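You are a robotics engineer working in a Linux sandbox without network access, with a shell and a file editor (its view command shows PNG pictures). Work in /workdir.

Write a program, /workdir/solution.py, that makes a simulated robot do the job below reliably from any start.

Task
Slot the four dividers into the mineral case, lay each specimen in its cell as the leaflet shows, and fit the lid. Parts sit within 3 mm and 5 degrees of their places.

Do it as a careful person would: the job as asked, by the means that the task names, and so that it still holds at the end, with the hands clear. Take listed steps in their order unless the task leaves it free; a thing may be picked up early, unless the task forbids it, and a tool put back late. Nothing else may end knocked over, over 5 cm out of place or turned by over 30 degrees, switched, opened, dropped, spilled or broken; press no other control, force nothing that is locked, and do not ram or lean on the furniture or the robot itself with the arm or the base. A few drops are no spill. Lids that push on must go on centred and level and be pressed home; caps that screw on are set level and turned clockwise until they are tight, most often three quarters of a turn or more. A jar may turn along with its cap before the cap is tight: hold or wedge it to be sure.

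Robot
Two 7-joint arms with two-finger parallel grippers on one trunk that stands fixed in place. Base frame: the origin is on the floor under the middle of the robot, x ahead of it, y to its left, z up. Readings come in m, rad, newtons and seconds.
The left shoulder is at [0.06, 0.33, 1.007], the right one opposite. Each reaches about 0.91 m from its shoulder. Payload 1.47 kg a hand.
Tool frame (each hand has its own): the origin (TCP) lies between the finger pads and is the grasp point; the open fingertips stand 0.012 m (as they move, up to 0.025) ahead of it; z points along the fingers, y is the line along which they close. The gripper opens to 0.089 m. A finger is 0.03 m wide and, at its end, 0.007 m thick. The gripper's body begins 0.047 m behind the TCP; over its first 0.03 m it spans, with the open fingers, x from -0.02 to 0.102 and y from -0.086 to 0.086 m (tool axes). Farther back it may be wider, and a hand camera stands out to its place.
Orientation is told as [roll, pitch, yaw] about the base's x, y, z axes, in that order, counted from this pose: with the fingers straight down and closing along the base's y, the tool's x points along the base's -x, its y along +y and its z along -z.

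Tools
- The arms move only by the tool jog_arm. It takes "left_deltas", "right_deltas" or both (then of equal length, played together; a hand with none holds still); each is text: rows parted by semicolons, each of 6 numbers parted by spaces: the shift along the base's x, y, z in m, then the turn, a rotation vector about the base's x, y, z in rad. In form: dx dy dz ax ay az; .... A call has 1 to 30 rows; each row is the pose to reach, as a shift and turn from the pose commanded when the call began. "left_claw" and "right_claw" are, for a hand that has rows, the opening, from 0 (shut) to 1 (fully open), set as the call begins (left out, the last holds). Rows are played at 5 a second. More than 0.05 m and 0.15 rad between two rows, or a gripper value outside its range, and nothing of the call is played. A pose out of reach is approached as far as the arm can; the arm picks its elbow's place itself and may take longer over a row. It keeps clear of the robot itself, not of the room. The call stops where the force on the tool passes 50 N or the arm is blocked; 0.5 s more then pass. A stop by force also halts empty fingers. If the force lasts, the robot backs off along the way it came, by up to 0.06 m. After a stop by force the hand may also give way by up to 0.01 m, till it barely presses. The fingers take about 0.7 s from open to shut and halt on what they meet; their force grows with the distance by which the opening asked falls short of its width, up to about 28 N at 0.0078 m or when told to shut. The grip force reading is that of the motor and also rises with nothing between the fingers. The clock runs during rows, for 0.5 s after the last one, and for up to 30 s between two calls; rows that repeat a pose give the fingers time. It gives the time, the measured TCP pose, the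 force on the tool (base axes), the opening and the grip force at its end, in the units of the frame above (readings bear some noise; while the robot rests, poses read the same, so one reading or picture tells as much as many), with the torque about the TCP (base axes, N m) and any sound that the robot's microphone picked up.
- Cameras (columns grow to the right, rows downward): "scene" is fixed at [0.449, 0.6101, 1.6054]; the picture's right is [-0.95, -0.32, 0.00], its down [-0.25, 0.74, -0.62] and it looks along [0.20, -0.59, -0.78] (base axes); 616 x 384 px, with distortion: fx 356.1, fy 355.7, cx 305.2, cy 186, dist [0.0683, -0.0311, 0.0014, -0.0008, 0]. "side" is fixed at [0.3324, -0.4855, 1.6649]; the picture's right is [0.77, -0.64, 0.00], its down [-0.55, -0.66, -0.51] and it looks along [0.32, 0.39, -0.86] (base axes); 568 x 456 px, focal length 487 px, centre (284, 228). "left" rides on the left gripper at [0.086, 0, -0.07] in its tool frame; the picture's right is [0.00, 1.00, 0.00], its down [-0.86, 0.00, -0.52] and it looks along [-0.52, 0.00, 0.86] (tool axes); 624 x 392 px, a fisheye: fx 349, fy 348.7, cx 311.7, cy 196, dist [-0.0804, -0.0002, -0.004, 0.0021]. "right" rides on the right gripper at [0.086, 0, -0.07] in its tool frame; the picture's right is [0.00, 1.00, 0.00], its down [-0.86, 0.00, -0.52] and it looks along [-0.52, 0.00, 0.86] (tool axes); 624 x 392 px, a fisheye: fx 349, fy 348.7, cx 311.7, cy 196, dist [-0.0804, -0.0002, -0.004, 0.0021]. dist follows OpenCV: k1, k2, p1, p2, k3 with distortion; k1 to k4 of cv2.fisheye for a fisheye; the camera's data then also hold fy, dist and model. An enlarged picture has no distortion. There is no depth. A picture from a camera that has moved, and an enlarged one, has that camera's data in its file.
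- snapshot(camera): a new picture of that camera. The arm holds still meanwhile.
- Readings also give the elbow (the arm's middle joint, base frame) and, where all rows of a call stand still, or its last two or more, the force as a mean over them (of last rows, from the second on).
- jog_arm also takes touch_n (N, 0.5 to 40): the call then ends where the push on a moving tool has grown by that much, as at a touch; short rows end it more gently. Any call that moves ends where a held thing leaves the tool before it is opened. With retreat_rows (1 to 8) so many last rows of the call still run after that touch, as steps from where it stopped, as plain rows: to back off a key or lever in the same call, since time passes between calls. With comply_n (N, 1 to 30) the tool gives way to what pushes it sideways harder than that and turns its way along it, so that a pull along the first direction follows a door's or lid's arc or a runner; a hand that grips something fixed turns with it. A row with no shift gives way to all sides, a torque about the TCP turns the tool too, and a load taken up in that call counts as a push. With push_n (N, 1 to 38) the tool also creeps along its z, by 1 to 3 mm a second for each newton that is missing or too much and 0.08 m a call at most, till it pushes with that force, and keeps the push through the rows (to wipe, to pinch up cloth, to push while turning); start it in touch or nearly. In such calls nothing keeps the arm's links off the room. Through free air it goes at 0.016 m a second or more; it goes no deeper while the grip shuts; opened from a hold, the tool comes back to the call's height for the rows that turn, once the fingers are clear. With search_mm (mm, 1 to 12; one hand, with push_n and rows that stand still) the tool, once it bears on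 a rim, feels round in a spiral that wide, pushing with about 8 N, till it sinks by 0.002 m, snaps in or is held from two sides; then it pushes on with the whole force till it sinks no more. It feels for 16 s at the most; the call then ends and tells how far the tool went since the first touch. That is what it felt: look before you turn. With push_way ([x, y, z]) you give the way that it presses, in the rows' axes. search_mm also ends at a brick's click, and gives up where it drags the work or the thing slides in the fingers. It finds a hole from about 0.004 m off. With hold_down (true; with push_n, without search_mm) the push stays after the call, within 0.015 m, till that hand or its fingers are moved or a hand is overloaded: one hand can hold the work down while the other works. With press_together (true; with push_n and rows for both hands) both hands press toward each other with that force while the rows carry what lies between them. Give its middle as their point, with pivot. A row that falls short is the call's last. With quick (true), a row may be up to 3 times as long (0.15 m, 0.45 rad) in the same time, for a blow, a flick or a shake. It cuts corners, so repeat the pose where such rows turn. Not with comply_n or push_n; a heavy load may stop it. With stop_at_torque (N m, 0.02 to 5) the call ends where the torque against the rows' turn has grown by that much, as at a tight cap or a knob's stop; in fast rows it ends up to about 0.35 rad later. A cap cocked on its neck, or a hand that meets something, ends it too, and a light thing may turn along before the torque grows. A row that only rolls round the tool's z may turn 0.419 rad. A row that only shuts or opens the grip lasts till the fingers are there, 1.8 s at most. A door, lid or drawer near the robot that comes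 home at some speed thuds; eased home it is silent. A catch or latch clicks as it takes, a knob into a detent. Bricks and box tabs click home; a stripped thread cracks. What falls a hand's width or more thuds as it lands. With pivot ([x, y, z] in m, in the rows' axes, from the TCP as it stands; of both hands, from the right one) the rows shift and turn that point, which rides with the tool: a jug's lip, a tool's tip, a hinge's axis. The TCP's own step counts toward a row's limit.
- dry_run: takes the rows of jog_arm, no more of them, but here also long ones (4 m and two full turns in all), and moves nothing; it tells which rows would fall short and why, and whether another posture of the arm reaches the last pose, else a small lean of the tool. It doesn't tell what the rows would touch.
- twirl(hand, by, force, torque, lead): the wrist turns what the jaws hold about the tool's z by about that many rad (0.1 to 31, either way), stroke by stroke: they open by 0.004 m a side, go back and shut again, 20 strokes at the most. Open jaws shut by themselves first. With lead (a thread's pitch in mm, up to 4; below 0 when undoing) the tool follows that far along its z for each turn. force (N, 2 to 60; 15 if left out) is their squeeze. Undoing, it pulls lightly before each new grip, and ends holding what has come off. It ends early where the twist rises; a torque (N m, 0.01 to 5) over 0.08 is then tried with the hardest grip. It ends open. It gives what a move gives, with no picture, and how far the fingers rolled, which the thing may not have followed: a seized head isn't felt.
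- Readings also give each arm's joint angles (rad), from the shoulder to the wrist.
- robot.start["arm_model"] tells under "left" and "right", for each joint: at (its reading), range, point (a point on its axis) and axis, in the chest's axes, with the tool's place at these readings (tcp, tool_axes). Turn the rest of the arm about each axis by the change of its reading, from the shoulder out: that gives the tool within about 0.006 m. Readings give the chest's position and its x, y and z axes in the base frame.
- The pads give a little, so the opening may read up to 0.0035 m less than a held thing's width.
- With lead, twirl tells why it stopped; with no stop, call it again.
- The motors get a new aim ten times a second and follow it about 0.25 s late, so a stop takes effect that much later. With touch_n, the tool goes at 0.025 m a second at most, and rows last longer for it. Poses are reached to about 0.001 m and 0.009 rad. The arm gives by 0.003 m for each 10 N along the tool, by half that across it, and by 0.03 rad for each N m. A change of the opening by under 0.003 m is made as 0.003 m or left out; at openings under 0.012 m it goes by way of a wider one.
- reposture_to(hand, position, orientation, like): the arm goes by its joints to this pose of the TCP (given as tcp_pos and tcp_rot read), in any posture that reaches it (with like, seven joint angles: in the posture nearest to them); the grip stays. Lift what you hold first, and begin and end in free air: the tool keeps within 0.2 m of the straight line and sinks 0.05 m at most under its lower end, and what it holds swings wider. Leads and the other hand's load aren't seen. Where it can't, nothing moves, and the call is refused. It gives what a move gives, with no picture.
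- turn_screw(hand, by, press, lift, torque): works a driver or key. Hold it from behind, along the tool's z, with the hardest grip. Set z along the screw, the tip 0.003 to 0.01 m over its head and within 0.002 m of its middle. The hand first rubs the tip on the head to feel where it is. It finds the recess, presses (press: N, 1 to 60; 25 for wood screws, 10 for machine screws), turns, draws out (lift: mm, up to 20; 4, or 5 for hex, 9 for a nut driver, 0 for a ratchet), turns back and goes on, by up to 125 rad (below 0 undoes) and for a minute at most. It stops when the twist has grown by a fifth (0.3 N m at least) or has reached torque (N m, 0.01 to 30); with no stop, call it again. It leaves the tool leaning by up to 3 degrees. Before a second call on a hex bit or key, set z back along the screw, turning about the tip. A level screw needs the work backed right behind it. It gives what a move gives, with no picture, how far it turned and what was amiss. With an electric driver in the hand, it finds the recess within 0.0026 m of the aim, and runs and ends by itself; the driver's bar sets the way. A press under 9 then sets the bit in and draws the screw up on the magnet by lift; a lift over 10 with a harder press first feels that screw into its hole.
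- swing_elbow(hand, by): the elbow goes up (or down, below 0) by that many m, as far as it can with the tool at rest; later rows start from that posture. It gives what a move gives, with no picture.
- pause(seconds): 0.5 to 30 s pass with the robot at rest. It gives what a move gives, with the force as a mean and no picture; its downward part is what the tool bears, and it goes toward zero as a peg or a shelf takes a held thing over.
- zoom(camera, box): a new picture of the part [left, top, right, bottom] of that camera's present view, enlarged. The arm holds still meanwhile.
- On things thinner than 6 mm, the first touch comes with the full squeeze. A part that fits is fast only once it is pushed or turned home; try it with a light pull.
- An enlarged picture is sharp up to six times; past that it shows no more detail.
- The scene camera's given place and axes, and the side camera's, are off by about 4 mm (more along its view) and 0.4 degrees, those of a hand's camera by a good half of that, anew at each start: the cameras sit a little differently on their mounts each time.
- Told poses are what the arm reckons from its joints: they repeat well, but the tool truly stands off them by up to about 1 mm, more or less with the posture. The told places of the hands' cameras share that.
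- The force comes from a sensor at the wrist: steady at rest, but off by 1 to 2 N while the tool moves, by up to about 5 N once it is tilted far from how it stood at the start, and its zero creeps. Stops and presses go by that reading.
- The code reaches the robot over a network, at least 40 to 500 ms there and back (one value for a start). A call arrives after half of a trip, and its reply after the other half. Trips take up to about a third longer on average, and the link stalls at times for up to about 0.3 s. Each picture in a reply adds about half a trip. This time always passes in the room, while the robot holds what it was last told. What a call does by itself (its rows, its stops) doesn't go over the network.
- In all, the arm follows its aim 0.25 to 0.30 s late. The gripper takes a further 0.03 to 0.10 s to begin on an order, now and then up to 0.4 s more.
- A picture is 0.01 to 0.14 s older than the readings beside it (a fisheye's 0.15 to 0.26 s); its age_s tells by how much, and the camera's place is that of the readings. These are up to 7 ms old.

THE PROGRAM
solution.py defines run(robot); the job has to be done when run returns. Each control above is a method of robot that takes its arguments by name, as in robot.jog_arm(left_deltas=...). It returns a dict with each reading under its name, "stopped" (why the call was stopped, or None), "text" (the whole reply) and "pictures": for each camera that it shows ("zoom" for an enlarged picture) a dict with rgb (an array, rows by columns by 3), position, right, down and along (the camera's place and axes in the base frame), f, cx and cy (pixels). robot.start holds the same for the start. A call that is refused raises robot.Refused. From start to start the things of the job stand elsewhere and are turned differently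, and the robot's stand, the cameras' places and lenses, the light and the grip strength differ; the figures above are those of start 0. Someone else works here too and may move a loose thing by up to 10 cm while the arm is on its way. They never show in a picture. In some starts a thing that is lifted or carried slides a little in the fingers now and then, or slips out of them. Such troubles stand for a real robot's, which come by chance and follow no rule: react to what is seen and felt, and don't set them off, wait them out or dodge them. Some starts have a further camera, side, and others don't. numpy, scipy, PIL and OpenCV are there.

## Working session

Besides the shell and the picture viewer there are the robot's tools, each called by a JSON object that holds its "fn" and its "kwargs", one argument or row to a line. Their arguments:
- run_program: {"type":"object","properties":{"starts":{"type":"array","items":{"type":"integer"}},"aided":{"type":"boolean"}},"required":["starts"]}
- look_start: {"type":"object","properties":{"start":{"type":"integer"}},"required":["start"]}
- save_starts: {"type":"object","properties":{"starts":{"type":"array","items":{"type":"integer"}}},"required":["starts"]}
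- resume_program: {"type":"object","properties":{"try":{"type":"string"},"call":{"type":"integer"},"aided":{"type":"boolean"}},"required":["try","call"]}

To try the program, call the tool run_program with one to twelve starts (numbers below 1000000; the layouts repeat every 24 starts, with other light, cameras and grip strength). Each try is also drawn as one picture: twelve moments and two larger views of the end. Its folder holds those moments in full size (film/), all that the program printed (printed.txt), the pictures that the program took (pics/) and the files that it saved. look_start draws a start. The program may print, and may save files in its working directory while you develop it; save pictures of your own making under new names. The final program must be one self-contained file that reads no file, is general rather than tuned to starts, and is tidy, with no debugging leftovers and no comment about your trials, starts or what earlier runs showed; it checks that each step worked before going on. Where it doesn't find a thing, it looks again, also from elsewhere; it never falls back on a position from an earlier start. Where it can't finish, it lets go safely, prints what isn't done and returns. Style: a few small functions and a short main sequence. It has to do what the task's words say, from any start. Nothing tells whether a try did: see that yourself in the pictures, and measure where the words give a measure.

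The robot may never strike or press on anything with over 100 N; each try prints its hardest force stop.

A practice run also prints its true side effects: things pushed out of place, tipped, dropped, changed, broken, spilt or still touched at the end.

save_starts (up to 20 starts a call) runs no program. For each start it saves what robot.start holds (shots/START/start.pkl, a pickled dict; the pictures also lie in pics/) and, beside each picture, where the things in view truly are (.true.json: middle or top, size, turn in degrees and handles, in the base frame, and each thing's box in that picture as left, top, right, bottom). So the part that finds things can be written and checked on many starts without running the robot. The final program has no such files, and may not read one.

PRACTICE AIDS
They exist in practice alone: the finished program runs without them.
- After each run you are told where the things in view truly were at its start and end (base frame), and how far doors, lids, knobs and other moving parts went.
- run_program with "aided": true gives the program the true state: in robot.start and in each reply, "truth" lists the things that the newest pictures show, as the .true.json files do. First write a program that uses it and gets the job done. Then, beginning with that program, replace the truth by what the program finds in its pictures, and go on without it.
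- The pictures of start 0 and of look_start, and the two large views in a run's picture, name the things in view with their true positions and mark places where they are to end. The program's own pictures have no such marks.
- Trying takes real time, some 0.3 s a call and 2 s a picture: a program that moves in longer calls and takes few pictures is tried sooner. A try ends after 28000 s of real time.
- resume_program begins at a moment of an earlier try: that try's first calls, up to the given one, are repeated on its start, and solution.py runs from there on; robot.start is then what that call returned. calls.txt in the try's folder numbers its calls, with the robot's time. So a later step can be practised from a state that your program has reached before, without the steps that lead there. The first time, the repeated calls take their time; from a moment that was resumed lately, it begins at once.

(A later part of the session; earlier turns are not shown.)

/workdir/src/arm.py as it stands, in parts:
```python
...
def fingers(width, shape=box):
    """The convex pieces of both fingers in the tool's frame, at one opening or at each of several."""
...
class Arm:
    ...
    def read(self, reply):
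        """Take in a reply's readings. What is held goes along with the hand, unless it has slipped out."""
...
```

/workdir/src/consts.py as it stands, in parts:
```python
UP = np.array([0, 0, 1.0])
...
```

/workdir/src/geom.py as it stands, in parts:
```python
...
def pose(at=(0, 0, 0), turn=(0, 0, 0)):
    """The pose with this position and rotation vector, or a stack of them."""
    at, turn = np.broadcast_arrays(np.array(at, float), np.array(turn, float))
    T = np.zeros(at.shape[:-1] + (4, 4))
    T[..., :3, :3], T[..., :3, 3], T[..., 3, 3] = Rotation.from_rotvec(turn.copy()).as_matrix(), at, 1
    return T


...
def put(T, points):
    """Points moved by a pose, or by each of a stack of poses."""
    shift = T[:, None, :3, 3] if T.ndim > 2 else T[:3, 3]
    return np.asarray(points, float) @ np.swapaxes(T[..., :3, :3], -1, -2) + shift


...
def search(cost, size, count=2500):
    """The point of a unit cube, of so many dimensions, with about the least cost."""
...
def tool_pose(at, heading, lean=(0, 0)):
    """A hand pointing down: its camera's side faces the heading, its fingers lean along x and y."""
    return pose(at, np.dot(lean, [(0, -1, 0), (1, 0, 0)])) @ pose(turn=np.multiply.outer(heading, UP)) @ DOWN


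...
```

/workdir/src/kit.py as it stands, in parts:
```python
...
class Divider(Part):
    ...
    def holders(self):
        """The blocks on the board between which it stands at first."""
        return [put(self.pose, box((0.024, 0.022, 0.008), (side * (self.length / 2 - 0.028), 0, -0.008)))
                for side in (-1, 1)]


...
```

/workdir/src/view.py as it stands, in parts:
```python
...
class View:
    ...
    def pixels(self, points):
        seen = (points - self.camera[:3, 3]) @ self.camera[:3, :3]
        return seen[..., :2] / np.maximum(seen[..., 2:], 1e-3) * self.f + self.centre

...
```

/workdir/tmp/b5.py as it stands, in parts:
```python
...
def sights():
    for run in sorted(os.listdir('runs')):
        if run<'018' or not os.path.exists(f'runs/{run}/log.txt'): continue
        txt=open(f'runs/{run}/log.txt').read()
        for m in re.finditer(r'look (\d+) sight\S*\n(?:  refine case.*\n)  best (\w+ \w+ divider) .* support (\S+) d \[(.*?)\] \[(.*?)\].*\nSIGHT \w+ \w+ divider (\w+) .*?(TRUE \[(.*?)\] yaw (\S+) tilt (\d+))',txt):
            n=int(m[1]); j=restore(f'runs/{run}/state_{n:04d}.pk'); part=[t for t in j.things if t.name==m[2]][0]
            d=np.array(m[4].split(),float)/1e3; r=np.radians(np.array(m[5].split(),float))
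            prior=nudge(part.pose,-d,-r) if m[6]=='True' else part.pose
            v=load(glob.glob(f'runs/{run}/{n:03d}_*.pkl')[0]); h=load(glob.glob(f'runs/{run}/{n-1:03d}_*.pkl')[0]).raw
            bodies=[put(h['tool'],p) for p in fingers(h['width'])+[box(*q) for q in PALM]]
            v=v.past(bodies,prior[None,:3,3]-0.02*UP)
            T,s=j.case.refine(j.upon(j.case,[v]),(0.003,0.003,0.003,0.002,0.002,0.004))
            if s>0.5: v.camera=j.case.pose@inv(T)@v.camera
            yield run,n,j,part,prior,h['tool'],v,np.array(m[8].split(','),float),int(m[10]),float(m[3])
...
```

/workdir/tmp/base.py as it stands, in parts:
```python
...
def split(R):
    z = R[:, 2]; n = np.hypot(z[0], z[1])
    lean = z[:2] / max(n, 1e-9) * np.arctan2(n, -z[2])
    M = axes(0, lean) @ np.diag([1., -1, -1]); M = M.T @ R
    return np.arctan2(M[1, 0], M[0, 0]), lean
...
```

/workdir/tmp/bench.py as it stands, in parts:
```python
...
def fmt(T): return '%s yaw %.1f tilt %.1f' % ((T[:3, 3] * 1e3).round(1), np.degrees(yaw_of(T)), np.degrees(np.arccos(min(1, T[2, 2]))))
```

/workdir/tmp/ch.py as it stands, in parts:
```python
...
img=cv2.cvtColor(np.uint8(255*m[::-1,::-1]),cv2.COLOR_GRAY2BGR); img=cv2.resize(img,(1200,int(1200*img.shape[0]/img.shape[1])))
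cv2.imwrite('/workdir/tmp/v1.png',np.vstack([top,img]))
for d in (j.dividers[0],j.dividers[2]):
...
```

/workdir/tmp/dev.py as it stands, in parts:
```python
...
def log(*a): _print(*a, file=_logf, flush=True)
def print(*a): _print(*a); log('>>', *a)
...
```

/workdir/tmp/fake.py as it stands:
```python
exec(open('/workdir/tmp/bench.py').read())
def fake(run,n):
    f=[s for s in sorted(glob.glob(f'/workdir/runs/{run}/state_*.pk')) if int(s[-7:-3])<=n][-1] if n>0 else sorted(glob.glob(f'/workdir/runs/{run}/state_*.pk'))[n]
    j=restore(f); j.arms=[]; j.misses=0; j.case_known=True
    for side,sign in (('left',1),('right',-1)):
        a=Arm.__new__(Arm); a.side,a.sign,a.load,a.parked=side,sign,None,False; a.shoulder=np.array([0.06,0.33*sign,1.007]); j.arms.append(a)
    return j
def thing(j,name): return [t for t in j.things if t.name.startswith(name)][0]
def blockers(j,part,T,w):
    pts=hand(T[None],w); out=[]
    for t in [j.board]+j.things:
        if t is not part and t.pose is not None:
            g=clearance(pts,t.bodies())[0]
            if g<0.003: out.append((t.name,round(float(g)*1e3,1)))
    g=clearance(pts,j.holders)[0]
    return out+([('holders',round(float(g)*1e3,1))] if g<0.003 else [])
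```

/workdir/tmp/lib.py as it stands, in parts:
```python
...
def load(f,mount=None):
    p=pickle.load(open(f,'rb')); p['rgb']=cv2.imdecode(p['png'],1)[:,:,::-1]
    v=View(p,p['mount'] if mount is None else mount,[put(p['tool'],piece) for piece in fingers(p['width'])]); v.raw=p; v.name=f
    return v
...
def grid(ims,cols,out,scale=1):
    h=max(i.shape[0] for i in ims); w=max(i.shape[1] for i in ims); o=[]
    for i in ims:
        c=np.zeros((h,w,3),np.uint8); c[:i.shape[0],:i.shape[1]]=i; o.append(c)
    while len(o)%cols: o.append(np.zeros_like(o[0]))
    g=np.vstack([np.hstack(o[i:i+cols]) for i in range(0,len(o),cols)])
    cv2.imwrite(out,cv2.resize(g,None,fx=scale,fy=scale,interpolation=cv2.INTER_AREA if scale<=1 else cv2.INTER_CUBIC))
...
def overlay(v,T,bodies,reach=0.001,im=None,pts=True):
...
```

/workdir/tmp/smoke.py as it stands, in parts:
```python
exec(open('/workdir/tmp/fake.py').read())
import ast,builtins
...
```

```bash
cd /workdir; awk '/c194 t/{f=1} f{print} /c245 t/{exit}' runs/037_start66/log.txt | grep -v " look \|best " | sed -E 's/ q \[[^]]*\]//; s/ M \[[^]]*\]//' | cut -c1-260 | head -70
```

```text
   c194 t563 r 25 [ 0.6705 -0.0277  0.8374] [-0.    0.15 -0.  ] err [ 129.7 -230.8   -0.3] [-138. -137. 1533.] F [0.1, 0.7, -0.3] w 0.0 23.3  SHORT ['stopped in row 5 (right hand): the held thing left the tool; the commanded pose is now the measured one']
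CARRY right short divider off [-131.1  227.5    0. ] mm [ 7.9  7.9 87.8] deg (1s)
   c195 t568 r 18 [ 0.7339 -0.2726  0.9106] [2.6  0.19 0.28] err [-0.4  0.2 -0.8] [-2.  3. -9.] F [-0.1, 0.9, -0.2] w 0.0887 0.0   
   c198 t577 r 39 [ 0.7969 -0.1844  0.9137] [ 0.41  0.35 -0.34] err [-0.4  0.3  0.2] [-2.  0.  0.] F [-0.8, -0.3, -0.1] w 0.0887 0.1   
   c200 t582 r 23 [ 0.8094 -0.3299  0.9095] [-0.41  0.26  0.37] err [ 0.3  0.  -0.4] [-3.  0.  4.] F [0.0, 1.1, -0.2] w 0.0887 0.1   
MEASURE right short divider True [ 833.7 -263.   750. ] yaw -84.8 tilt 89.9   (2s)
DETOUR right short divider [0.637 0.    0.87 ] cost 1047.5 (0s)
ROUTE right short divider right REST [0.637 0.    0.87 ] cost 1047.5 w 24.0+16.0 take [-1.48  0.09  0.02] hold [ 0.   -0.01  0.79] (1s)
   c202 t596 r 15 [ 0.8441 -0.333   0.7999] [0.01 0.36 0.  ] err [-0.1 -0.  -0.3] [ 8. -0.  0.] F [-0.6, 0.2, 0.1] w 0.0 22.3   
   c203 t597 r 38 [ 0.8441 -0.333   0.7549] [0.01 0.36 0.  ] err [-0.   0.2 44.4] [8. 2. 0.] F [-0.8, 0.3, 0.0] w 0.0 22.8 {'touch_n': 2.5} SHORT ["stopped in row 3 (right hand): the force on the tool changed by as much as was asked; the commanded pose now lie
  feel 2N left 44.4 (0s)
   c204 t598 r 37 [ 0.8441 -0.333   0.7549] [0.01 0.36 0.  ] err [-0.   0.3 44.1] [8. 2. 0.] F [-0.9, 0.4, 0.4] w 0.0 22.7 {'touch_n': 2.5} SHORT ["stopped in row 4 (right hand): the force on the tool changed by as much as was asked; the commanded pose now lie
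  feel 2N left 44.1 (0s)
   c205 t600 r 36 [ 0.8441 -0.333   0.7549] [0.01 0.36 0.  ] err [-0.1  0.3 43.8] [8. 2. 0.] F [-0.9, 0.4, 0.2] w 0.0 23.0 {'touch_n': 2.5} SHORT ["stopped in row 4 (right hand): the force on the tool changed by as much as was asked; the commanded pose now lie
  feel 2N left 43.8 (0s)
   c206 t601 r 36 [ 0.8441 -0.333   0.7549] [0.01 0.36 0.  ] err [ 0.1  0.4 43.9] [8. 2. 0.] F [-0.8, 0.4, 0.3] w 0.0 22.2 {'touch_n': 2.5} SHORT ["stopped in row 3 (right hand): the force on the tool changed by as much as was asked; the commanded pose now lie
  feel 2N left 43.9 (0s)
   c207 t604 r 10 [ 0.8442 -0.3326  0.8488] [0.01 0.35 0.01] err [ 0.   0.  -0.2] [ 0. -2. -0.] F [-0.5, 0.6, -0.1] w 0.0 22.4   
RAKE right short divider [ 826.6 -207.8  750. ] yaw -100.8 tilt 89.9 (7s)
   c209 t613 r 38 [ 0.7559 -0.2112  0.8929] [2.53 0.21 0.21] err [ 0.   0.1 -0.2] [ 4.  0. -0.] F [-0.1, 0.7, 0.0] w 0.0887 0.0   
   c212 t622 r 34 [ 0.8135 -0.1679  0.9053] [ 0.43  0.37 -0.12] err [-0.5 -0.2  0. ] [-6. -1.  2.] F [-0.6, 0.0, -0.1] w 0.0887 0.0   
   c214 t627 r 22 [ 0.8245 -0.285   0.8896] [-0.55  0.29  0.35] err [-0.1 -0.1 -0.1] [-3. -4.  5.] F [-0.2, 1.1, -0.1] w 0.0887 0.0   
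MEASURE right short divider True [ 833.8 -263.2  750.3] yaw -84.9 tilt 90.1   (2s)
DETOUR right short divider [0.637 0.    0.87 ] cost 1048.9 (0s)
ROUTE right short divider right REST [0.637 0.    0.87 ] cost 1048.9 w 24.0+11.4 take [-1.48  0.09  0.01] hold [ 0.   -0.    0.79] (0s)
   c216 t639 r 16 [ 0.8455 -0.3343  0.8002] [-0.07  0.35 -0.03] err [ 0.2 -0.2  0. ] [-2. -0. -6.] F [-1.2, 0.2, 0.2] w 0.0 22.7   
   c217 t641 r 38 [ 0.8455 -0.3343  0.7552] [-0.07  0.35 -0.03] err [ 0.2 -0.1 44.6] [-2. -0. -8.] F [-0.7, 0.2, 0.1] w 0.0 22.5 {'touch_n': 2.5} SHORT ["stopped in row 4 (right hand): the force on the tool changed by as much as was asked; the commanded pose n
  feel 2N left 44.6 (0s)
   c218 t642 r 37 [ 0.8455 -0.3343  0.7552] [-0.07  0.35 -0.03] err [ 0.5  0.1 44.3] [-2. -0. -8.] F [-1.1, 0.3, 0.2] w 0.0 22.1 {'touch_n': 2.5} SHORT ["stopped in row 4 (right hand): the force on the tool changed by as much as was asked; the commanded pose n
  feel 2N left 44.3 (0s)
   c219 t643 r 36 [ 0.8455 -0.3343  0.7552] [-0.07  0.35 -0.03] err [ 0.4  0.2 43.9] [-2. -0. -8.] F [-1.1, 0.2, 0.5] w 0.0 22.8 {'touch_n': 2.5} SHORT ["stopped in row 3 (right hand): the force on the tool changed by as much as was asked; the commanded pose n
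  feel 2N left 43.9 (0s)
   c220 t645 r 36 [ 0.8455 -0.3343  0.7552] [-0.07  0.35 -0.03] err [ 0.4  0.1 43.6] [-1. -0.  1.] F [-0.9, 0.0, 0.4] w 0.0 22.8 {'touch_n': 2.5} SHORT ["stopped in row 3 (right hand): the force on the tool changed by as much as was asked; the commanded pose n
  feel 2N left 43.6 (0s)
   c221 t647 r 10 [ 0.8459 -0.3342  0.8488] [-0.06  0.35 -0.03] err [-0.1  0.1  0.1] [-0.  0.  2.] F [-0.4, 0.3, -0.3] w 0.0 23.0   
RAKE right short divider [ 833.4 -226.3  750.3] yaw -103.9 tilt 90.1 (7s)
   c222 t652 r 14 [ 0.8256 -0.3094  0.8865] [-0.47  0.35  0.41] err [-0.2 -0.3  0.2] [-5.  1.  1.] F [-0.2, 1.0, -0.2] w 0.0887 0.1   
   c224 t657 r 22 [ 0.8178 -0.1787  0.9017] [ 0.47  0.38 -0.17] err [ 0.  -0.2 -0.1] [2. 2. 1.] F [-0.8, -0.1, -0.1] w 0.0887 0.0   
   c227 t665 r 32 [ 0.754  -0.2315  0.894 ] [2.27 0.31 0.29] err [-0.1 -0.1 -0.1] [-2. -3. -4.] F [-0.3, 0.8, -0.3] w 0.0887 0.0   
MEASURE right short divider True [ 833.6 -263.3  750. ] yaw -84.9 tilt 90.1   (2s)
DETOUR right short divider [0.637 0.    0.87 ] cost 1048.3 (0s)
ROUTE right short divider right REST [0.637 0.    0.87 ] cost 1048.3 w 24.0+16.0 take [-1.48  0.09  0.01] hold [ 0.   -0.    0.79] (0s)
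   c230 t683 r 36 [ 0.8455 -0.3325  0.7998] [0.07 0.35 0.03] err [-0.3  0.3  0.1] [-4. -1. -1.] F [-0.5, 0.4, 0.0] w 0.0 22.6   
   c231 t684 r 38 [ 0.8455 -0.3325  0.7548] [0.07 0.35 0.03] err [-0.5  0.  44.5] [-4. -1. -1.] F [-0.8, 0.3, 0.2] w 0.0 22.9 {'touch_n': 2.5} SHORT ["stopped in row 4 (right hand): the force on the tool changed by as much as was asked; the commanded pose now 
  feel 2N left 44.5 (0s)
   c232 t685 r 37 [ 0.8455 -0.3325  0.7548] [0.07 0.35 0.03] err [-0.4  0.1 44.2] [-4. -1. -1.] F [-0.6, 0.2, 0.0] w 0.0 22.8 {'touch_n': 2.5} SHORT ["stopped in row 3 (right hand): the force on the tool changed by as much as was asked; the commanded pose now 
  feel 2N left 44.2 (0s)
   c233 t687 r 36 [ 0.8455 -0.3325  0.7548] [0.07 0.35 0.03] err [-0.2  0.1 44. ] [-4. -1. -1.] F [-0.7, 0.3, 0.1] w 0.0 22.9 {'touch_n': 2.5} SHORT ["stopped in row 4 (right hand): the force on the tool changed by as much as was asked; the commanded pose now 
  feel 2N left 44.0 (0s)
   c234 t688 r 36 [ 0.8455 -0.3325  0.7548] [0.07 0.35 0.03] err [-0.3 -0.1 43.5] [-4. -1. -1.] F [-0.4, 0.4, 0.1] w 0.0 22.0 {'touch_n': 2.5} SHORT ["stopped in row 3 (right hand): the force on the tool changed by as much as was asked; the commanded pose now 
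  feel 2N left 43.5 (0s)
   c235 t691 r 10 [ 0.8453 -0.3325  0.8466] [0.07 0.35 0.02] err [0.2 0.1 1.7] [-1. -0. -0.] F [-0.7, 0.3, -0.4] w 0.0 22.6   
RAKE right short divider [ 830.6 -235.1  750. ] yaw -104.5 tilt 90.1 (8s)
   c237 t700 r 38 [ 0.765  -0.2296  0.8953] [2.62 0.16 0.13] err [0.2 0.2 0.9] [ 1.  6. -5.] F [0.0, 0.3, -0.3] w 0.0887 0.1   
   c240 t709 r 35 [ 0.8184 -0.1956  0.904 ] [ 0.42  0.36 -0.13] err [-0.1  0.1  1.1] [-1. -3.  4.] F [-0.8, -0.2, -0.2] w 0.0887 0.0   
   c242 t714 r 22 [ 0.8216 -0.3126  0.8891] [-0.58  0.33  0.34] err [-0.  -0.1  0.2] [3. 2. 3.] F [-0.1, 0.7, -0.3] w 0.0887 0.0   
MEASURE right short divider True [ 833.7 -263.3  749.9] yaw -84.9 tilt 90.2   (2s)
DETOUR right short divider [0.637 0.    0.87 ] cost 1048.8 (0s)
ROUTE right short divider right REST [0.637 0.    0.87 ] cost 1048.8 w 24.0+15.0 take [1.66 0.09 0.02] hold [-3.14 -0.01  0.79] (1s)
   c244 t728 r 17 [ 0.8455 -0.3333  0.7998] [0.03 0.36 0.  ] err [-0.1  0.4  0.5] [ 5. -2. -4.] F [-0.6, 0.3, -0.1] w 0.0 22.4   
   c245 t729 r 38 [ 0.8455 -0.3333  0.7548] [0.03 0.36 0.  ] err [ 0.   0.4 44.1] [ 5.  0. -5.] F [-1.0, 0.5, 0.1] w 0.0 22.9 {'touch_n': 2.5} SHORT ["stopped in row 4 (right hand): the force on the tool changed by as much as was asked; the commanded pose now 
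```

```bash
cd /workdir; awk '/c150 t/{f=1} f{print} /c185 t/{exit}' runs/037_start61/log.txt | grep -v "best " | sed -E 's/ q \[[^]]*\]//; s/ M \[[^]]*\]//' | cut -c1-230 | head -50
```

```text
(no output)
```

```bash
cd /workdir; grep -n "^TAKE far long divider False" runs/037_start61/log.txt | cut -d: -f1 | tr '\n' ' '; n=$(grep -n "^TAKE far long divider False" runs/037_start61/log.txt | sed -n 4p | cut -d: -f1); sed -n "$((n-12)),$((n))p" runs/037_start61/log.txt | sed -E 's/ q \[[^]]*\]//; s/ M \[[^]]*\]//' | cut -c1-230; grep -B8 "^TAKE far long divider" runs/037_start61/log.txt | grep -E "feel|^TAKE|^ROUTE" | cut -c1-40 | tr '\n' ' ' | sed 's/TAKE far long divider/\n/g' | head -20; echo; awk '/c4[0-9][0-9] t/{f=1} f{print} /c540 t/{exit}' runs/037_start66/log.txt | grep -E "touch_n|^RAKE" | sed -E 's/ q \[[^]]*\]//; s/ M \[[^]]*\]//; s/the force on the tool changed by as much as was asked.*//' | cut -c1-210 | sed -n 10,45p
```

```text
112 134 193 215 238 260 282 304 329 351 373 395 417 439 461 MEASURE far long divider True [607.1 278.7 750.6] yaw -85.1 tilt 89.4   (2s)
ROUTE far long divider left REST [0.636 0.    0.87 ] cost 16.0 w 24.0+10.6 take [-1.49  0.    0.  ] hold [-0.   -0.   -0.79] (2s)
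   c152 t591 l 43 [0.6004 0.3554 0.8223] [-1.49  0.    0.  ] err [-0.1 -0.3 -0.4] [1. 3. 0.] F [0.3, 0.0, 0.1] w 0.0341 0.0   
   c153 look 45 take_farlongd
  refine far long divider [606.8 278.3 751.4] yaw -85.2 tilt 89.4 support 1.00 d [-0.3 -0.4  0.9] [0.1 0.  0. ] (0s)
   c154 t592 l 2 [0.6001 0.3548 0.8133] [-1.49  0.    0.  ] err [0.6 0.2 0.5] [-0.  3. -0.] F [0.1, -0.3, 0.4] w 0.0341 0.2   
   c155 t596 l 15 [0.6002 0.3549 0.7733] [-1.49  0.    0.  ] err [ 0.1 -0.2  4.5] [-0.  3. -0.] F [0.1, 0.1, 0.8] w 0.0341 0.0 {'touch_n': 3.0} SHORT ["stopped in row 15 (left hand): the force on the tool changed by as much as was
  feel 3N left 4.5 (0s)
   c156 t597 l 6 [0.6002 0.3549 0.7733] [-1.49  0.    0.  ] err [-0.  -0.2  4.5] [-0.  3. -0.] F [-0.1, 0.1, 0.8] w 0.0341 0.1 {'touch_n': 3.0} SHORT ["stopped in row 3 (left hand): the force on the tool changed by as much as was 
  feel 3N left 4.5 (0s)
   c157 t598 l 2 [0.6002 0.3548 0.7777] [-1.49  0.    0.  ] err [ 0.1 -0.1  0.1] [-0.  2. -0.] F [0.1, 0.0, 0.4] w 0.0341 0.0   
   c158 t601 l 10 [0.6002 0.3547 0.8277] [-1.49  0.    0.  ] err [-0.3  0.4 -0.1] [-0.  1. -0.] F [0.3, 0.0, 0.4] w 0.0341 0.1   
TAKE far long divider False width 34.1 (24.0) (0s)
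ROUTE far long divider left seat cost 0.   feel 3N left 0.5 (0s) 
 True width 4.0 (4.   feel 3N left 6.1 (0s)   feel 3N left 6.1 (0s) 
 False width 27.6 (   feel 3N left 0.9 (0s) 
 False width 28.8 (   feel 3N left 4.9 (0s)   feel 3N left 4.9 (0s) 
 False width 33.2 (   feel 3N left 4.5 (0s)   feel 3N left 4.5 (0s) 
 False width 34.1 (   feel 3N left 4.4 (0s)   feel 3N left 4.4 (0s) 
 False width 33.5 (   feel 3N left 4.6 (0s)   feel 3N left 4.7 (0s) 
 False width 33.2 (   feel 3N left 4.6 (0s)   feel 3N left 4.6 (0s) 
 False width 35.3 (   feel 3N left 4.8 (0s)   feel 3N left 4.8 (0s) 
 False width 34.7 (   feel 3N left 4.8 (0s)   feel 3N left 4.8 (0s) 
 False width 31.3 (   feel 3N left 4.8 (0s)   feel 3N left 4.7 (0s) 
 False width 34.7 (   feel 3N left 5.0 (0s)   feel 3N left 5.1 (0s) 
 False width 33.2 (   feel 3N left 5.0 (0s)   feel 3N left 5.1 (0s) 
 False width 30.4 (   feel 3N left 4.6 (0s)   feel 3N left 4.6 (0s) 
 False width 31.6 (   feel 3N left 4.7 (0s)   feel 3N left 4.7 (0s) 
 False width 34.1 (   feel 3N left 5.2 (0s)   feel 3N left 5.2 (0s) 
 False width 33.2 ( ROUTE far long divider left REST [0.636    feel 3N left 0.6 (0s) 
 True width 23.9 (2   feel 3N left 0.8 (0s) 
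 True width 4.0 (4. 
   c427 t1287 r 32 [ 0.846  -0.3323  0.7548] [0.02 0.35 0.  ] err [ 0.   0.4 38.3] [-0.  2. -1.] F [-0.6, 0.2, 0.2] w 0.0 22.7 {'touch_n': 2.5} SHORT ["stopped in row 4 (right hand): 
RAKE right short divider [ 829.6 -227.1  750. ] yaw -99.5 tilt 90.1 (8s)
   c438 t1332 r 38 [ 0.8436 -0.3322  0.7549] [-0.02  0.34 -0.  ] err [-0.5 -0.3 24. ] [ 0. -3.  1.] F [-0.2, 0.1, 0.1] w 0.0 22.9 {'touch_n': 2.5} SHORT ["stopped in row 21 (right hand): 
   c439 t1339 r 30 [ 0.8373 -0.407   0.7792] [-0.02  0.34 -0.  ] err [-0.5 -0.5 -5.2] [ 2. -2. -0.] F [-0.4, 0.8, 2.8] w 0.0 22.8 {'push_n': 5, 'push_way': [0, 0, -1], 'touch_n': 10}  
   c440 t1346 r 30 [ 0.7947 -0.3999  0.774 ] [-0.64  0.28 -0.2 ] err [ 1.  -0.1 -6.9] [-1. -1. -4.] F [1.5, -0.9, 4.1] w 0.0 22.9 {'push_n': 5, 'push_way': [0, 0, -1], 'touch_n': 10} SHORT 
RAKE right short divider [ 830.  -308.3  750.1] yaw -106.2 tilt 90.2 (8s)
   c451 t1390 r 38 [ 0.834 -0.395  0.755] [-0.46  0.31 -0.07] err [ 0.3 -0.4 23.4] [-0.  2.  2.] F [-0.2, -0.2, 0.6] w 0.0 22.7 {'touch_n': 2.5} SHORT ["stopped in row 21 (right hand): 
   c452 t1397 r 30 [ 0.8329 -0.4105  0.7782] [-0.46  0.31 -0.07] err [ 0.7  1.4 -3.2] [ 1. -4.  2.] F [0.9, 1.0, 4.6] w 0.0 23.3 {'push_n': 5, 'push_way': [0, 0, -1], 'touch_n': 10}  
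   c453 t1403 r 30 [ 0.8168 -0.4068  0.775 ] [-0.71  0.29 -0.14] err [ 1.3 -3.3 -0.1] [-7. -4. -4.] F [3.0, -2.0, 5.1] w 0.0 22.5 {'push_n': 5, 'push_way': [0, 0, -1], 'touch_n': 10}  
RAKE right short divider [ 835.  -334.2  750.1] yaw -106.1 tilt 89.9 (7s)
   c464 t1447 r 37 [ 0.8239 -0.3984  0.7545] [-0.05  0.26 -0.05] err [-0.  -0.9 22.1] [ 0. -0. -2.] F [-0.1, -0.3, 0.6] w 0.0 22.4 {'touch_n': 2.5} SHORT ["stopped in row 21 (right hand): 
   c465 t1453 r 30 [ 0.8153 -0.4416  0.7768] [-0.05  0.26 -0.05] err [  2.    2.6 -10.6] [ 5. -5. -2.] F [0.6, 3.3, 5.3] w 0.0 22.4 {'push_n': 5, 'push_way': [0, 0, -1], 'touch_n': 10} SHORT 
   c466 t1460 r 30 [ 0.796  -0.433   0.7662] [-0.38  0.24 -0.13] err [ 0.4 -4.7  0.5] [-5. -4.  3.] F [2.4, -1.8, 4.8] w 0.0 22.5 {'push_n': 5, 'push_way': [0, 0, -1], 'touch_n': 10}  
RAKE right short divider [ 828.1 -354.5  750.1] yaw -115.3 tilt 90.4 (7s)
   c477 t1506 r 37 [ 0.8222 -0.4015  0.7546] [-0.48  0.25 -0.14] err [ 0.2 -0.4 21.8] [-1. -0.  6.] F [-0.6, -0.4, 1.0] w 0.0 19.9 {'touch_n': 2.5} SHORT ["stopped in row 21 (right hand): 
   c478 t1513 r 30 [ 0.7827 -0.3875  0.7768] [-0.48  0.25 -0.14] err [ 1.3 -0.9  2.3] [-2. -7. -5.] F [0.0, -1.7, 6.0] w 0.0 19.9 {'push_n': 5, 'push_way': [0, 0, -1], 'touch_n': 10}  
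   c479 t1519 r 30 [ 0.8308 -0.3752  0.7791] [0.2  0.29 0.05] err [-2.   0.4  2. ] [-4. 10.  1.] F [-2.9, -1.0, 4.4] w 0.0 19.7 {'push_n': 5, 'push_way': [0, 0, -1], 'touch_n': 10}  
RAKE right short divider [ 804.7 -321.8  750.2] yaw -76.2 tilt 90.2 (7s)
   c489 t1561 r 37 [ 0.7983 -0.2466  0.7606] [-1.33  0.17  0.01] err [ 0.1  0.  17.6] [ 1.  2. -1.] F [-0.1, -0.1, 0.7] w 0.0 21.0 {'touch_n': 2.5} SHORT ["stopped in row 25 (right hand): 
   c490 t1568 r 30 [ 0.7962 -0.2466  0.7781] [-1.34  0.17  0.01] err [2.4 0.  0. ] [ 2. -8. -1.] F [1.4, 0.4, 4.9] w 0.0 21.0 {'push_n': 5, 'push_way': [0, 0, -1], 'touch_n': 10}  
   c491 t1575 r 30 [ 0.7666 -0.2615  0.7781] [-0.8   0.15  0.1 ] err [ 0.4  1.9 -0.1] [-4. -4.  2.] F [2.4, 1.9, 5.4] w 0.0 20.8 {'push_n': 5, 'push_way': [0, 0, -1], 'touch_n': 10}  
RAKE right short divider [ 810.2 -311.8  754. ] yaw -58.3 tilt 112.5 (7s)
   c501 t1618 r 37 [ 0.7875 -0.2503  0.7616] [-0.07  0.13  0.  ] err [-0.1 -0.1 16.9] [-0.  4. -0.] F [-0.1, -0.2, 0.8] w 0.0 21.6 {'touch_n': 2.5} SHORT ["stopped in row 25 (right hand): 
   c502 t1622 r 30 [ 0.6908 -0.1611  0.7789] [-0.07  0.13  0.  ] err [ 44.  -40.4  -3.7] [-3.  0.  0.] F [-0.3, 1.2, 1.6] w 0.0 22.0 {'push_n': 5, 'push_way': [0, 0, -1], 'touch_n': 10} SHORT ["stopped in row 1
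   c503 t1629 r 30 [ 0.7272 -0.1957  0.7752] [0.23 0.12 0.04] err [ 2.3 -2.3 -2. ] [ 1. -5. -1.] F [1.2, -1.1, 5.1] w 0.0 21.8 {'push_n': 5, 'push_way': [0, 0, -1], 'touch_n': 10}  
RAKE right short divider [ 750.2 -259.7  754.4] yaw -54.2 tilt 112.6 (9s)
   c515 t1665 r 15 [ 0.7616 -0.2369  0.7734] [-1.03  0.   -0.  ] err [-0.1 -0.4  0. ] [ 0.  0. -3.] F [0.4, 0.0, -0.2] w 0.0393 0.0 {'touch_n': 3.0}  
   c520 t1688 l 15 [0.6412 0.0129 0.8826] [ 0.04  0.09 -0.78] err [ 0.1 -0.3 -0.3] [-7. -2.  0.] F [-0.4, 0.4, 0.4] w 0.0173 0.0 {'touch_n': 3.0}  
   c532 t1717 l 32 [ 0.6764 -0.0288  0.7823] [-0.01  0.08 -0.  ] err [ 0.8  0.  25.3] [-4.  2. -5.] F [-0.5, 0.1, 0.7] w 0.004 25.9 {'touch_n': 2.0} SHORT ["stopped in row 12 (left hand): 
   c534 t1721 l 32 [ 0.6764 -0.0296  0.7823] [-0.01  0.08 -0.  ] err [ 0.6  0.2 24.9] [7. 1. 3.] F [-0.7, 0.6, 0.5] w 0.004 25.5 {'touch_n': 2.0} SHORT ["stopped in row 13 (left hand): 
   c535 t1723 l 32 [ 0.6764 -0.0296  0.7773] [-0.01  0.08 -0.  ] err [ 0.7  0.3 29.7] [7. 1. 3.] F [-0.8, 0.8, 0.7] w 0.004 25.7 {'touch_n': 6.0} SHORT ["stopped in row 6 (left hand): 
   c537 t1727 l 32 [ 0.6764 -0.028   0.7823] [-0.01  0.08 -0.  ] err [-0.  -0.4 24.4] [-2.  3. -3.] F [-0.6, 0.0, 0.7] w 0.004 25.5 {'touch_n': 2.0} SHORT ["stopped in row 12 (left hand): 
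   c538 t1733 l 31 [ 0.6764 -0.028   0.7773] [-0.01  0.08 -0.  ] err [-0.  -0.3  7.4] [-2.  2. -3.] F [-0.8, 0.3, 1.2] w 0.004 25.9 {'touch_n': 6.0} SHORT ["stopped in row 28 (left hand): 
```

```bash
cd /workdir; cat > tmp/o61.py <<'EOF'
exec(open('/workdir/tmp/fake.py').read())
run='037_start61'; j=fake(run,44); d=j.dividers[0]; ims=[]
for n in (42,43,44,45):
    v=load(glob.glob(f'runs/{run}/{n:03d}_*.pkl')[0]); im=bgr(v)
    overlay(v,np.eye(4),[(c,None) for c in j.holders],im=im,pts=False)
    T=pose((0.6002,0.3549,0.7778),(0,0,0))@tool_pose((0,0,0),-1.49)
    for c in fingers(0.0341)[0::3]:
        p=put(T,c); p=p[p[:,2]<p[:,2].min()+0.001]; cv2.polylines(im,[cv2.convexHull(np.int32(v.pixels(p)))],True,(0,0,255),1)
    ims.append(im)
grid(ims,2,'tmp/v1.png',0.8); print([h.mean(0).round(4) for h in j.holders[:4]], p[:,2])
EOF
python3 tmp/o61.py; grep ^SURVEY runs/037_start61/log.txt | cut -c1-200
```

```text
[array([0.592 , 0.3995, 0.752 ]), array([0.592 , 0.2485, 0.752 ]), array([0.552 , 0.3955, 0.752 ]), array([0.552 , 0.2445, 0.752 ])] [0.75344803 0.75344803 0.75344803 0.75344803]
SURVEY case [0.676 0.056]; lid [0.73  0.326]; far long divider [0.592 0.324]; near long divider [0.552 0.32 ]; left short divider [ 0.772 -0.208]; right short divider [ 0.814 -0.21 ]; jasper [ 0.62  -
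```

View /workdir/tmp/v1.png

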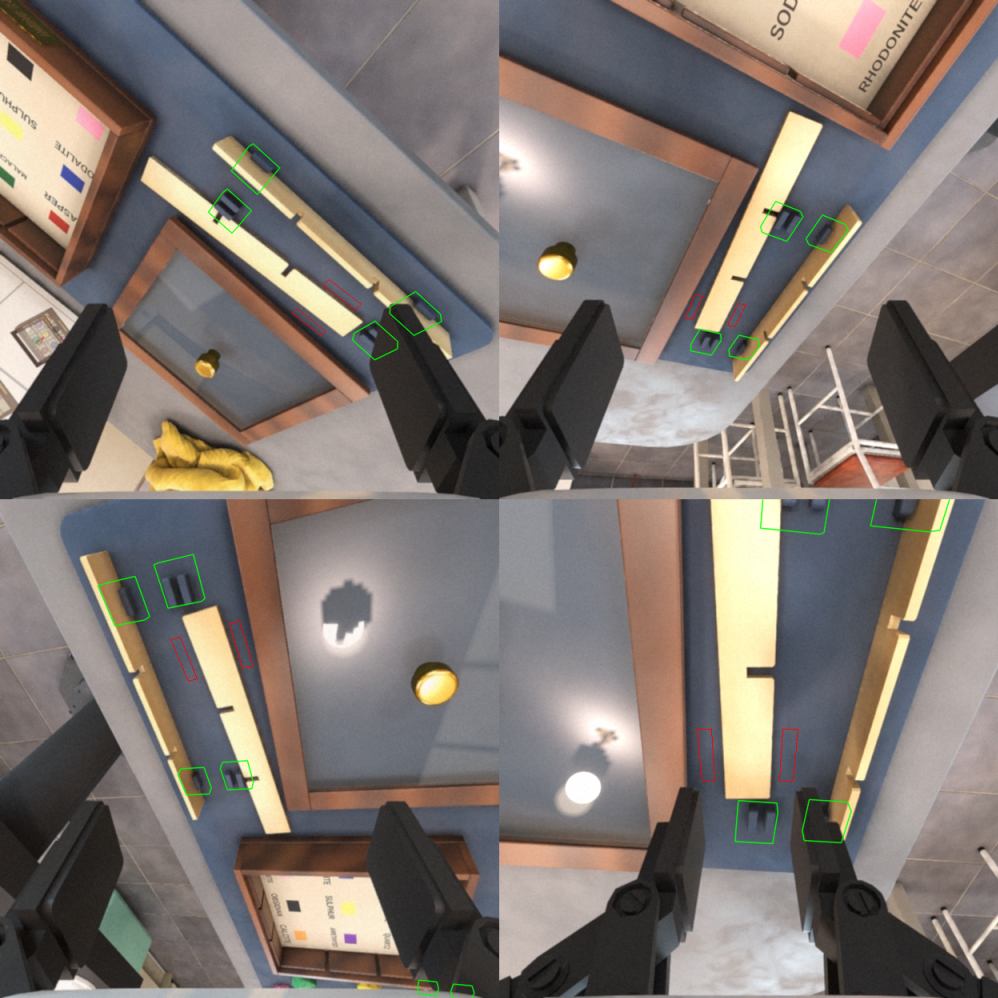

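```bash
cd /workdir; cat > tmp/o61b.py <<'EOF'
exec(open('/workdir/tmp/fake.py').read())
run='037_start61'; j=fake(run,44); print('survey lid',fmt(j.lid.pose))
T=pose((0.6002,0.3549,0.7733))@tool_pose((0,0,0),-1.49); print(blockers(j,j.dividers[0],T,0.0341))
m=re.search(r'MEASURE lid True \[(.*?)\] yaw (\S+)',open(f'runs/{run}/log.txt').read()); print(m[0])
j.lid.pose=pose(np.array(m[1].split(),float)/1e3,np.radians(float(m[2]))*UP); print(blockers(j,j.dividers[0],T,0.0341))
EOF
python3 tmp/o61b.py; for r in 037_start54 037_start60 022_start17 022_start18; do echo == $r; grep -E "^(MEASURE|TAKE|CARRY)|left the tool|refine|feel" runs/$r/log.txt | sed -E 's/^ +c([0-9]+) .*left the tool.*/   c\1 LEFT THE TOOL/' | grep -B5 -A2 "^TAKE.* False" | cut -c1-140; done; echo; for f in runs/0{22,32,36,37}_*/log.txt; do grep -E "^(MEASURE|TAKE)|left the tool" $f | sed -E 's/^ +c([0-9]+) .*left the tool.*/LEFT c\1/' | grep -A1 "^LEFT" | cut -c1-100 | tr '\n' ' ' | sed "s|^|$(echo $f | cut -d/ -f2) |" | grep LEFT; done
```

```text
survey lid [730. 326. 761.] yaw 0.0 tilt 0.0
[('board', -0.2), ('lid', -0.5)]
MEASURE lid True [729.7 324.3 760.7] yaw -0.5
[('board', -0.2), ('lid', -0.5)]
== 037_start54
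  refine case [671.7  54.8 748.3] yaw -0.0 tilt 0.0 support 0.87 d [-0.8  0.4  0.3] [0.  0.  0.5] (0s)
MEASURE jasper True [735.  122.8 767. ] yaw 0.8 tilt 0.4  off [0.3 0.  0. ] mm [-0.4 -0.2  0.9] deg (1s)
MEASURE malachite True [ 670.9 -355.8  753.9] yaw -70.7 tilt 85.3   (3s)
  refine malachite [ 671.2 -355.8  754.1] yaw -70.5 tilt 85.3 support 0.78 d [0.2 0.1 0.3] [-0.  -0.1  0. ] (0s)
  feel 3N left 0.5 (0s)
TAKE malachite False width 40.8 (35.2) (0s)
MEASURE sodalite True [ 622.3 -354.2  750.4] yaw 141.4 tilt 0.5   (2s)
CARRY malachite off [ -63.2 -410.6  -12.9] mm [ 79.4  42.4 -56.4] deg (2s)
== 037_start60
  refine case [669.6 -93.9 747.9] yaw 0.9 tilt 0.0 support 0.76 d [-0.2 -0.5 -0.1] [-0.   0.   0.1] (0s)
MEASURE sulphur True [671.5 -94.4 766.9] yaw 1.0 tilt 0.4  off [-1.1 -0.6 -0.1] mm [-0.1  0.3  0.1] deg (1s)
MEASURE amethyst True [ 732.  -495.4  755. ] yaw 28.9 tilt 20.2   (2s)
  refine amethyst [ 731.6 -494.9  754.8] yaw 29.1 tilt 20.2 support 0.82 d [-0.4  0.5 -0.2] [-0.  -0.1  0.2] (0s)
  feel 3N left 0.3 (0s)
TAKE amethyst False width 48.4 (34.9) (0s)
MEASURE calcite True [ 675.1 -499.9  750.6] yaw -70.1 tilt 0.6   (2s)
CARRY amethyst off [  52.9 -334.   -12.2] mm [19.8 -5.1 27.9] deg (2s)
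== 022_start17
  refine case [673.8  54.1 748.1] yaw -0.1 tilt 0.0 support 0.89 d [ 0.9 -0.5  0.1] [ 0.   0.  -0.1] (0s)
MEASURE jasper True [736.  123.  766.8] yaw -0.6 tilt 0.7 TRUE [0.737, 0.123, 0.767] yaw 0.0 tilt 0 off [-0.9  1.  -0.2] mm [-0.7 -0.2 -0.5]
MEASURE malachite True [ 560.8 -134.9  759.4] yaw 26.9 tilt 0.3 TRUE [0.561, -0.135, 0.759] yaw 27.0 tilt 0  (3s)
  refine malachite [ 560.8 -132.7  759.3] yaw 27.1 tilt 0.4 support 0.80 d [ 0.   2.2 -0.1] [ 0.1 -0.1  0.2] (0s)
  feel 3N left 0.2 (0s)
TAKE malachite False width 43.2 (34.9) (0s)
MEASURE sulphur True [ 629.4 -135.8  759.5] yaw -23.3 tilt 0.4 TRUE [0.629, -0.136, 0.759] yaw -23.0 tilt 0  (2s)
CARRY malachite off [-175.7 -186.9   -7.7] mm [ 0.3 -0.3 27.2] deg (2s)
== 022_start18
  refine case [675.1   5.2 748.2] yaw -0.0 tilt 0.0 support 0.76 d [0.7 0.2 0.2] [-0.   0.   0.1] (0s)
MEASURE amethyst True [677.5 -62.4 767.4] yaw -8.2 tilt 0.6 TRUE [0.678, -0.062, 0.767] yaw -8.0 tilt 0 off [-0.6  0.5  0.4] mm [ 0.  -0.6 -
  refine amethyst [677.5 -62.2 767.2] yaw -8.2 tilt 0.7 support 0.72 d [-0.1  0.2 -0.2] [ 0.1 -0.1  0. ] (0s)
  feel 3N left 13.5 (0s)
  feel 3N left 13.4 (0s)
TAKE amethyst False width 38.8 (36.3) (0s)
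  refine case [675.1   4.9 748. ] yaw 0.0 tilt 0.0 support 0.79 d [-0.1 -0.2  0. ] [-0.  0.  0.] (0s)
MEASURE quartz True [737.9 -63.9 767.1] yaw -0.7 tilt 1.1 TRUE [0.739, -0.065, 0.767] yaw -1.0 tilt 0 off [-0.2 -0.8  0.1] mm [-0.   1.1 -0.

032_start35 LEFT c327 MEASURE right short divider True [ 764.1 -210.3  758.6] yaw -88.2 tilt 89.6   (1s) -- LEFT c637 MEASURE rhodonite True [621.  124.9 767.5] yaw 24.7 tilt 0.7  off [4.7 7.1 0.5] mm [-0.7 -0.1 24.4]  
032_start39 LEFT c373 MEASURE rhodonite True [ 610.3 -444.8  758.6] yaw -119.8 tilt 173.9   (2s) 
036_start45 LEFT c54 MEASURE far long divider True [577.2 270.3 760.1] yaw -90.2 tilt 0.3   (2s) 
037_start60 LEFT c471 MEASURE calcite True [ 686.5 -525.1  749.2] yaw -70.8 tilt 170.4   (2s) 
037_start61 LEFT c53 MEASURE far long divider True [604.7 319.9 754.7] yaw -90.1 tilt 113.8   (2s) 
037_start66 LEFT c194 MEASURE right short divider True [ 833.7 -263.   750. ] yaw -84.8 tilt 89.9   (2s) 
```

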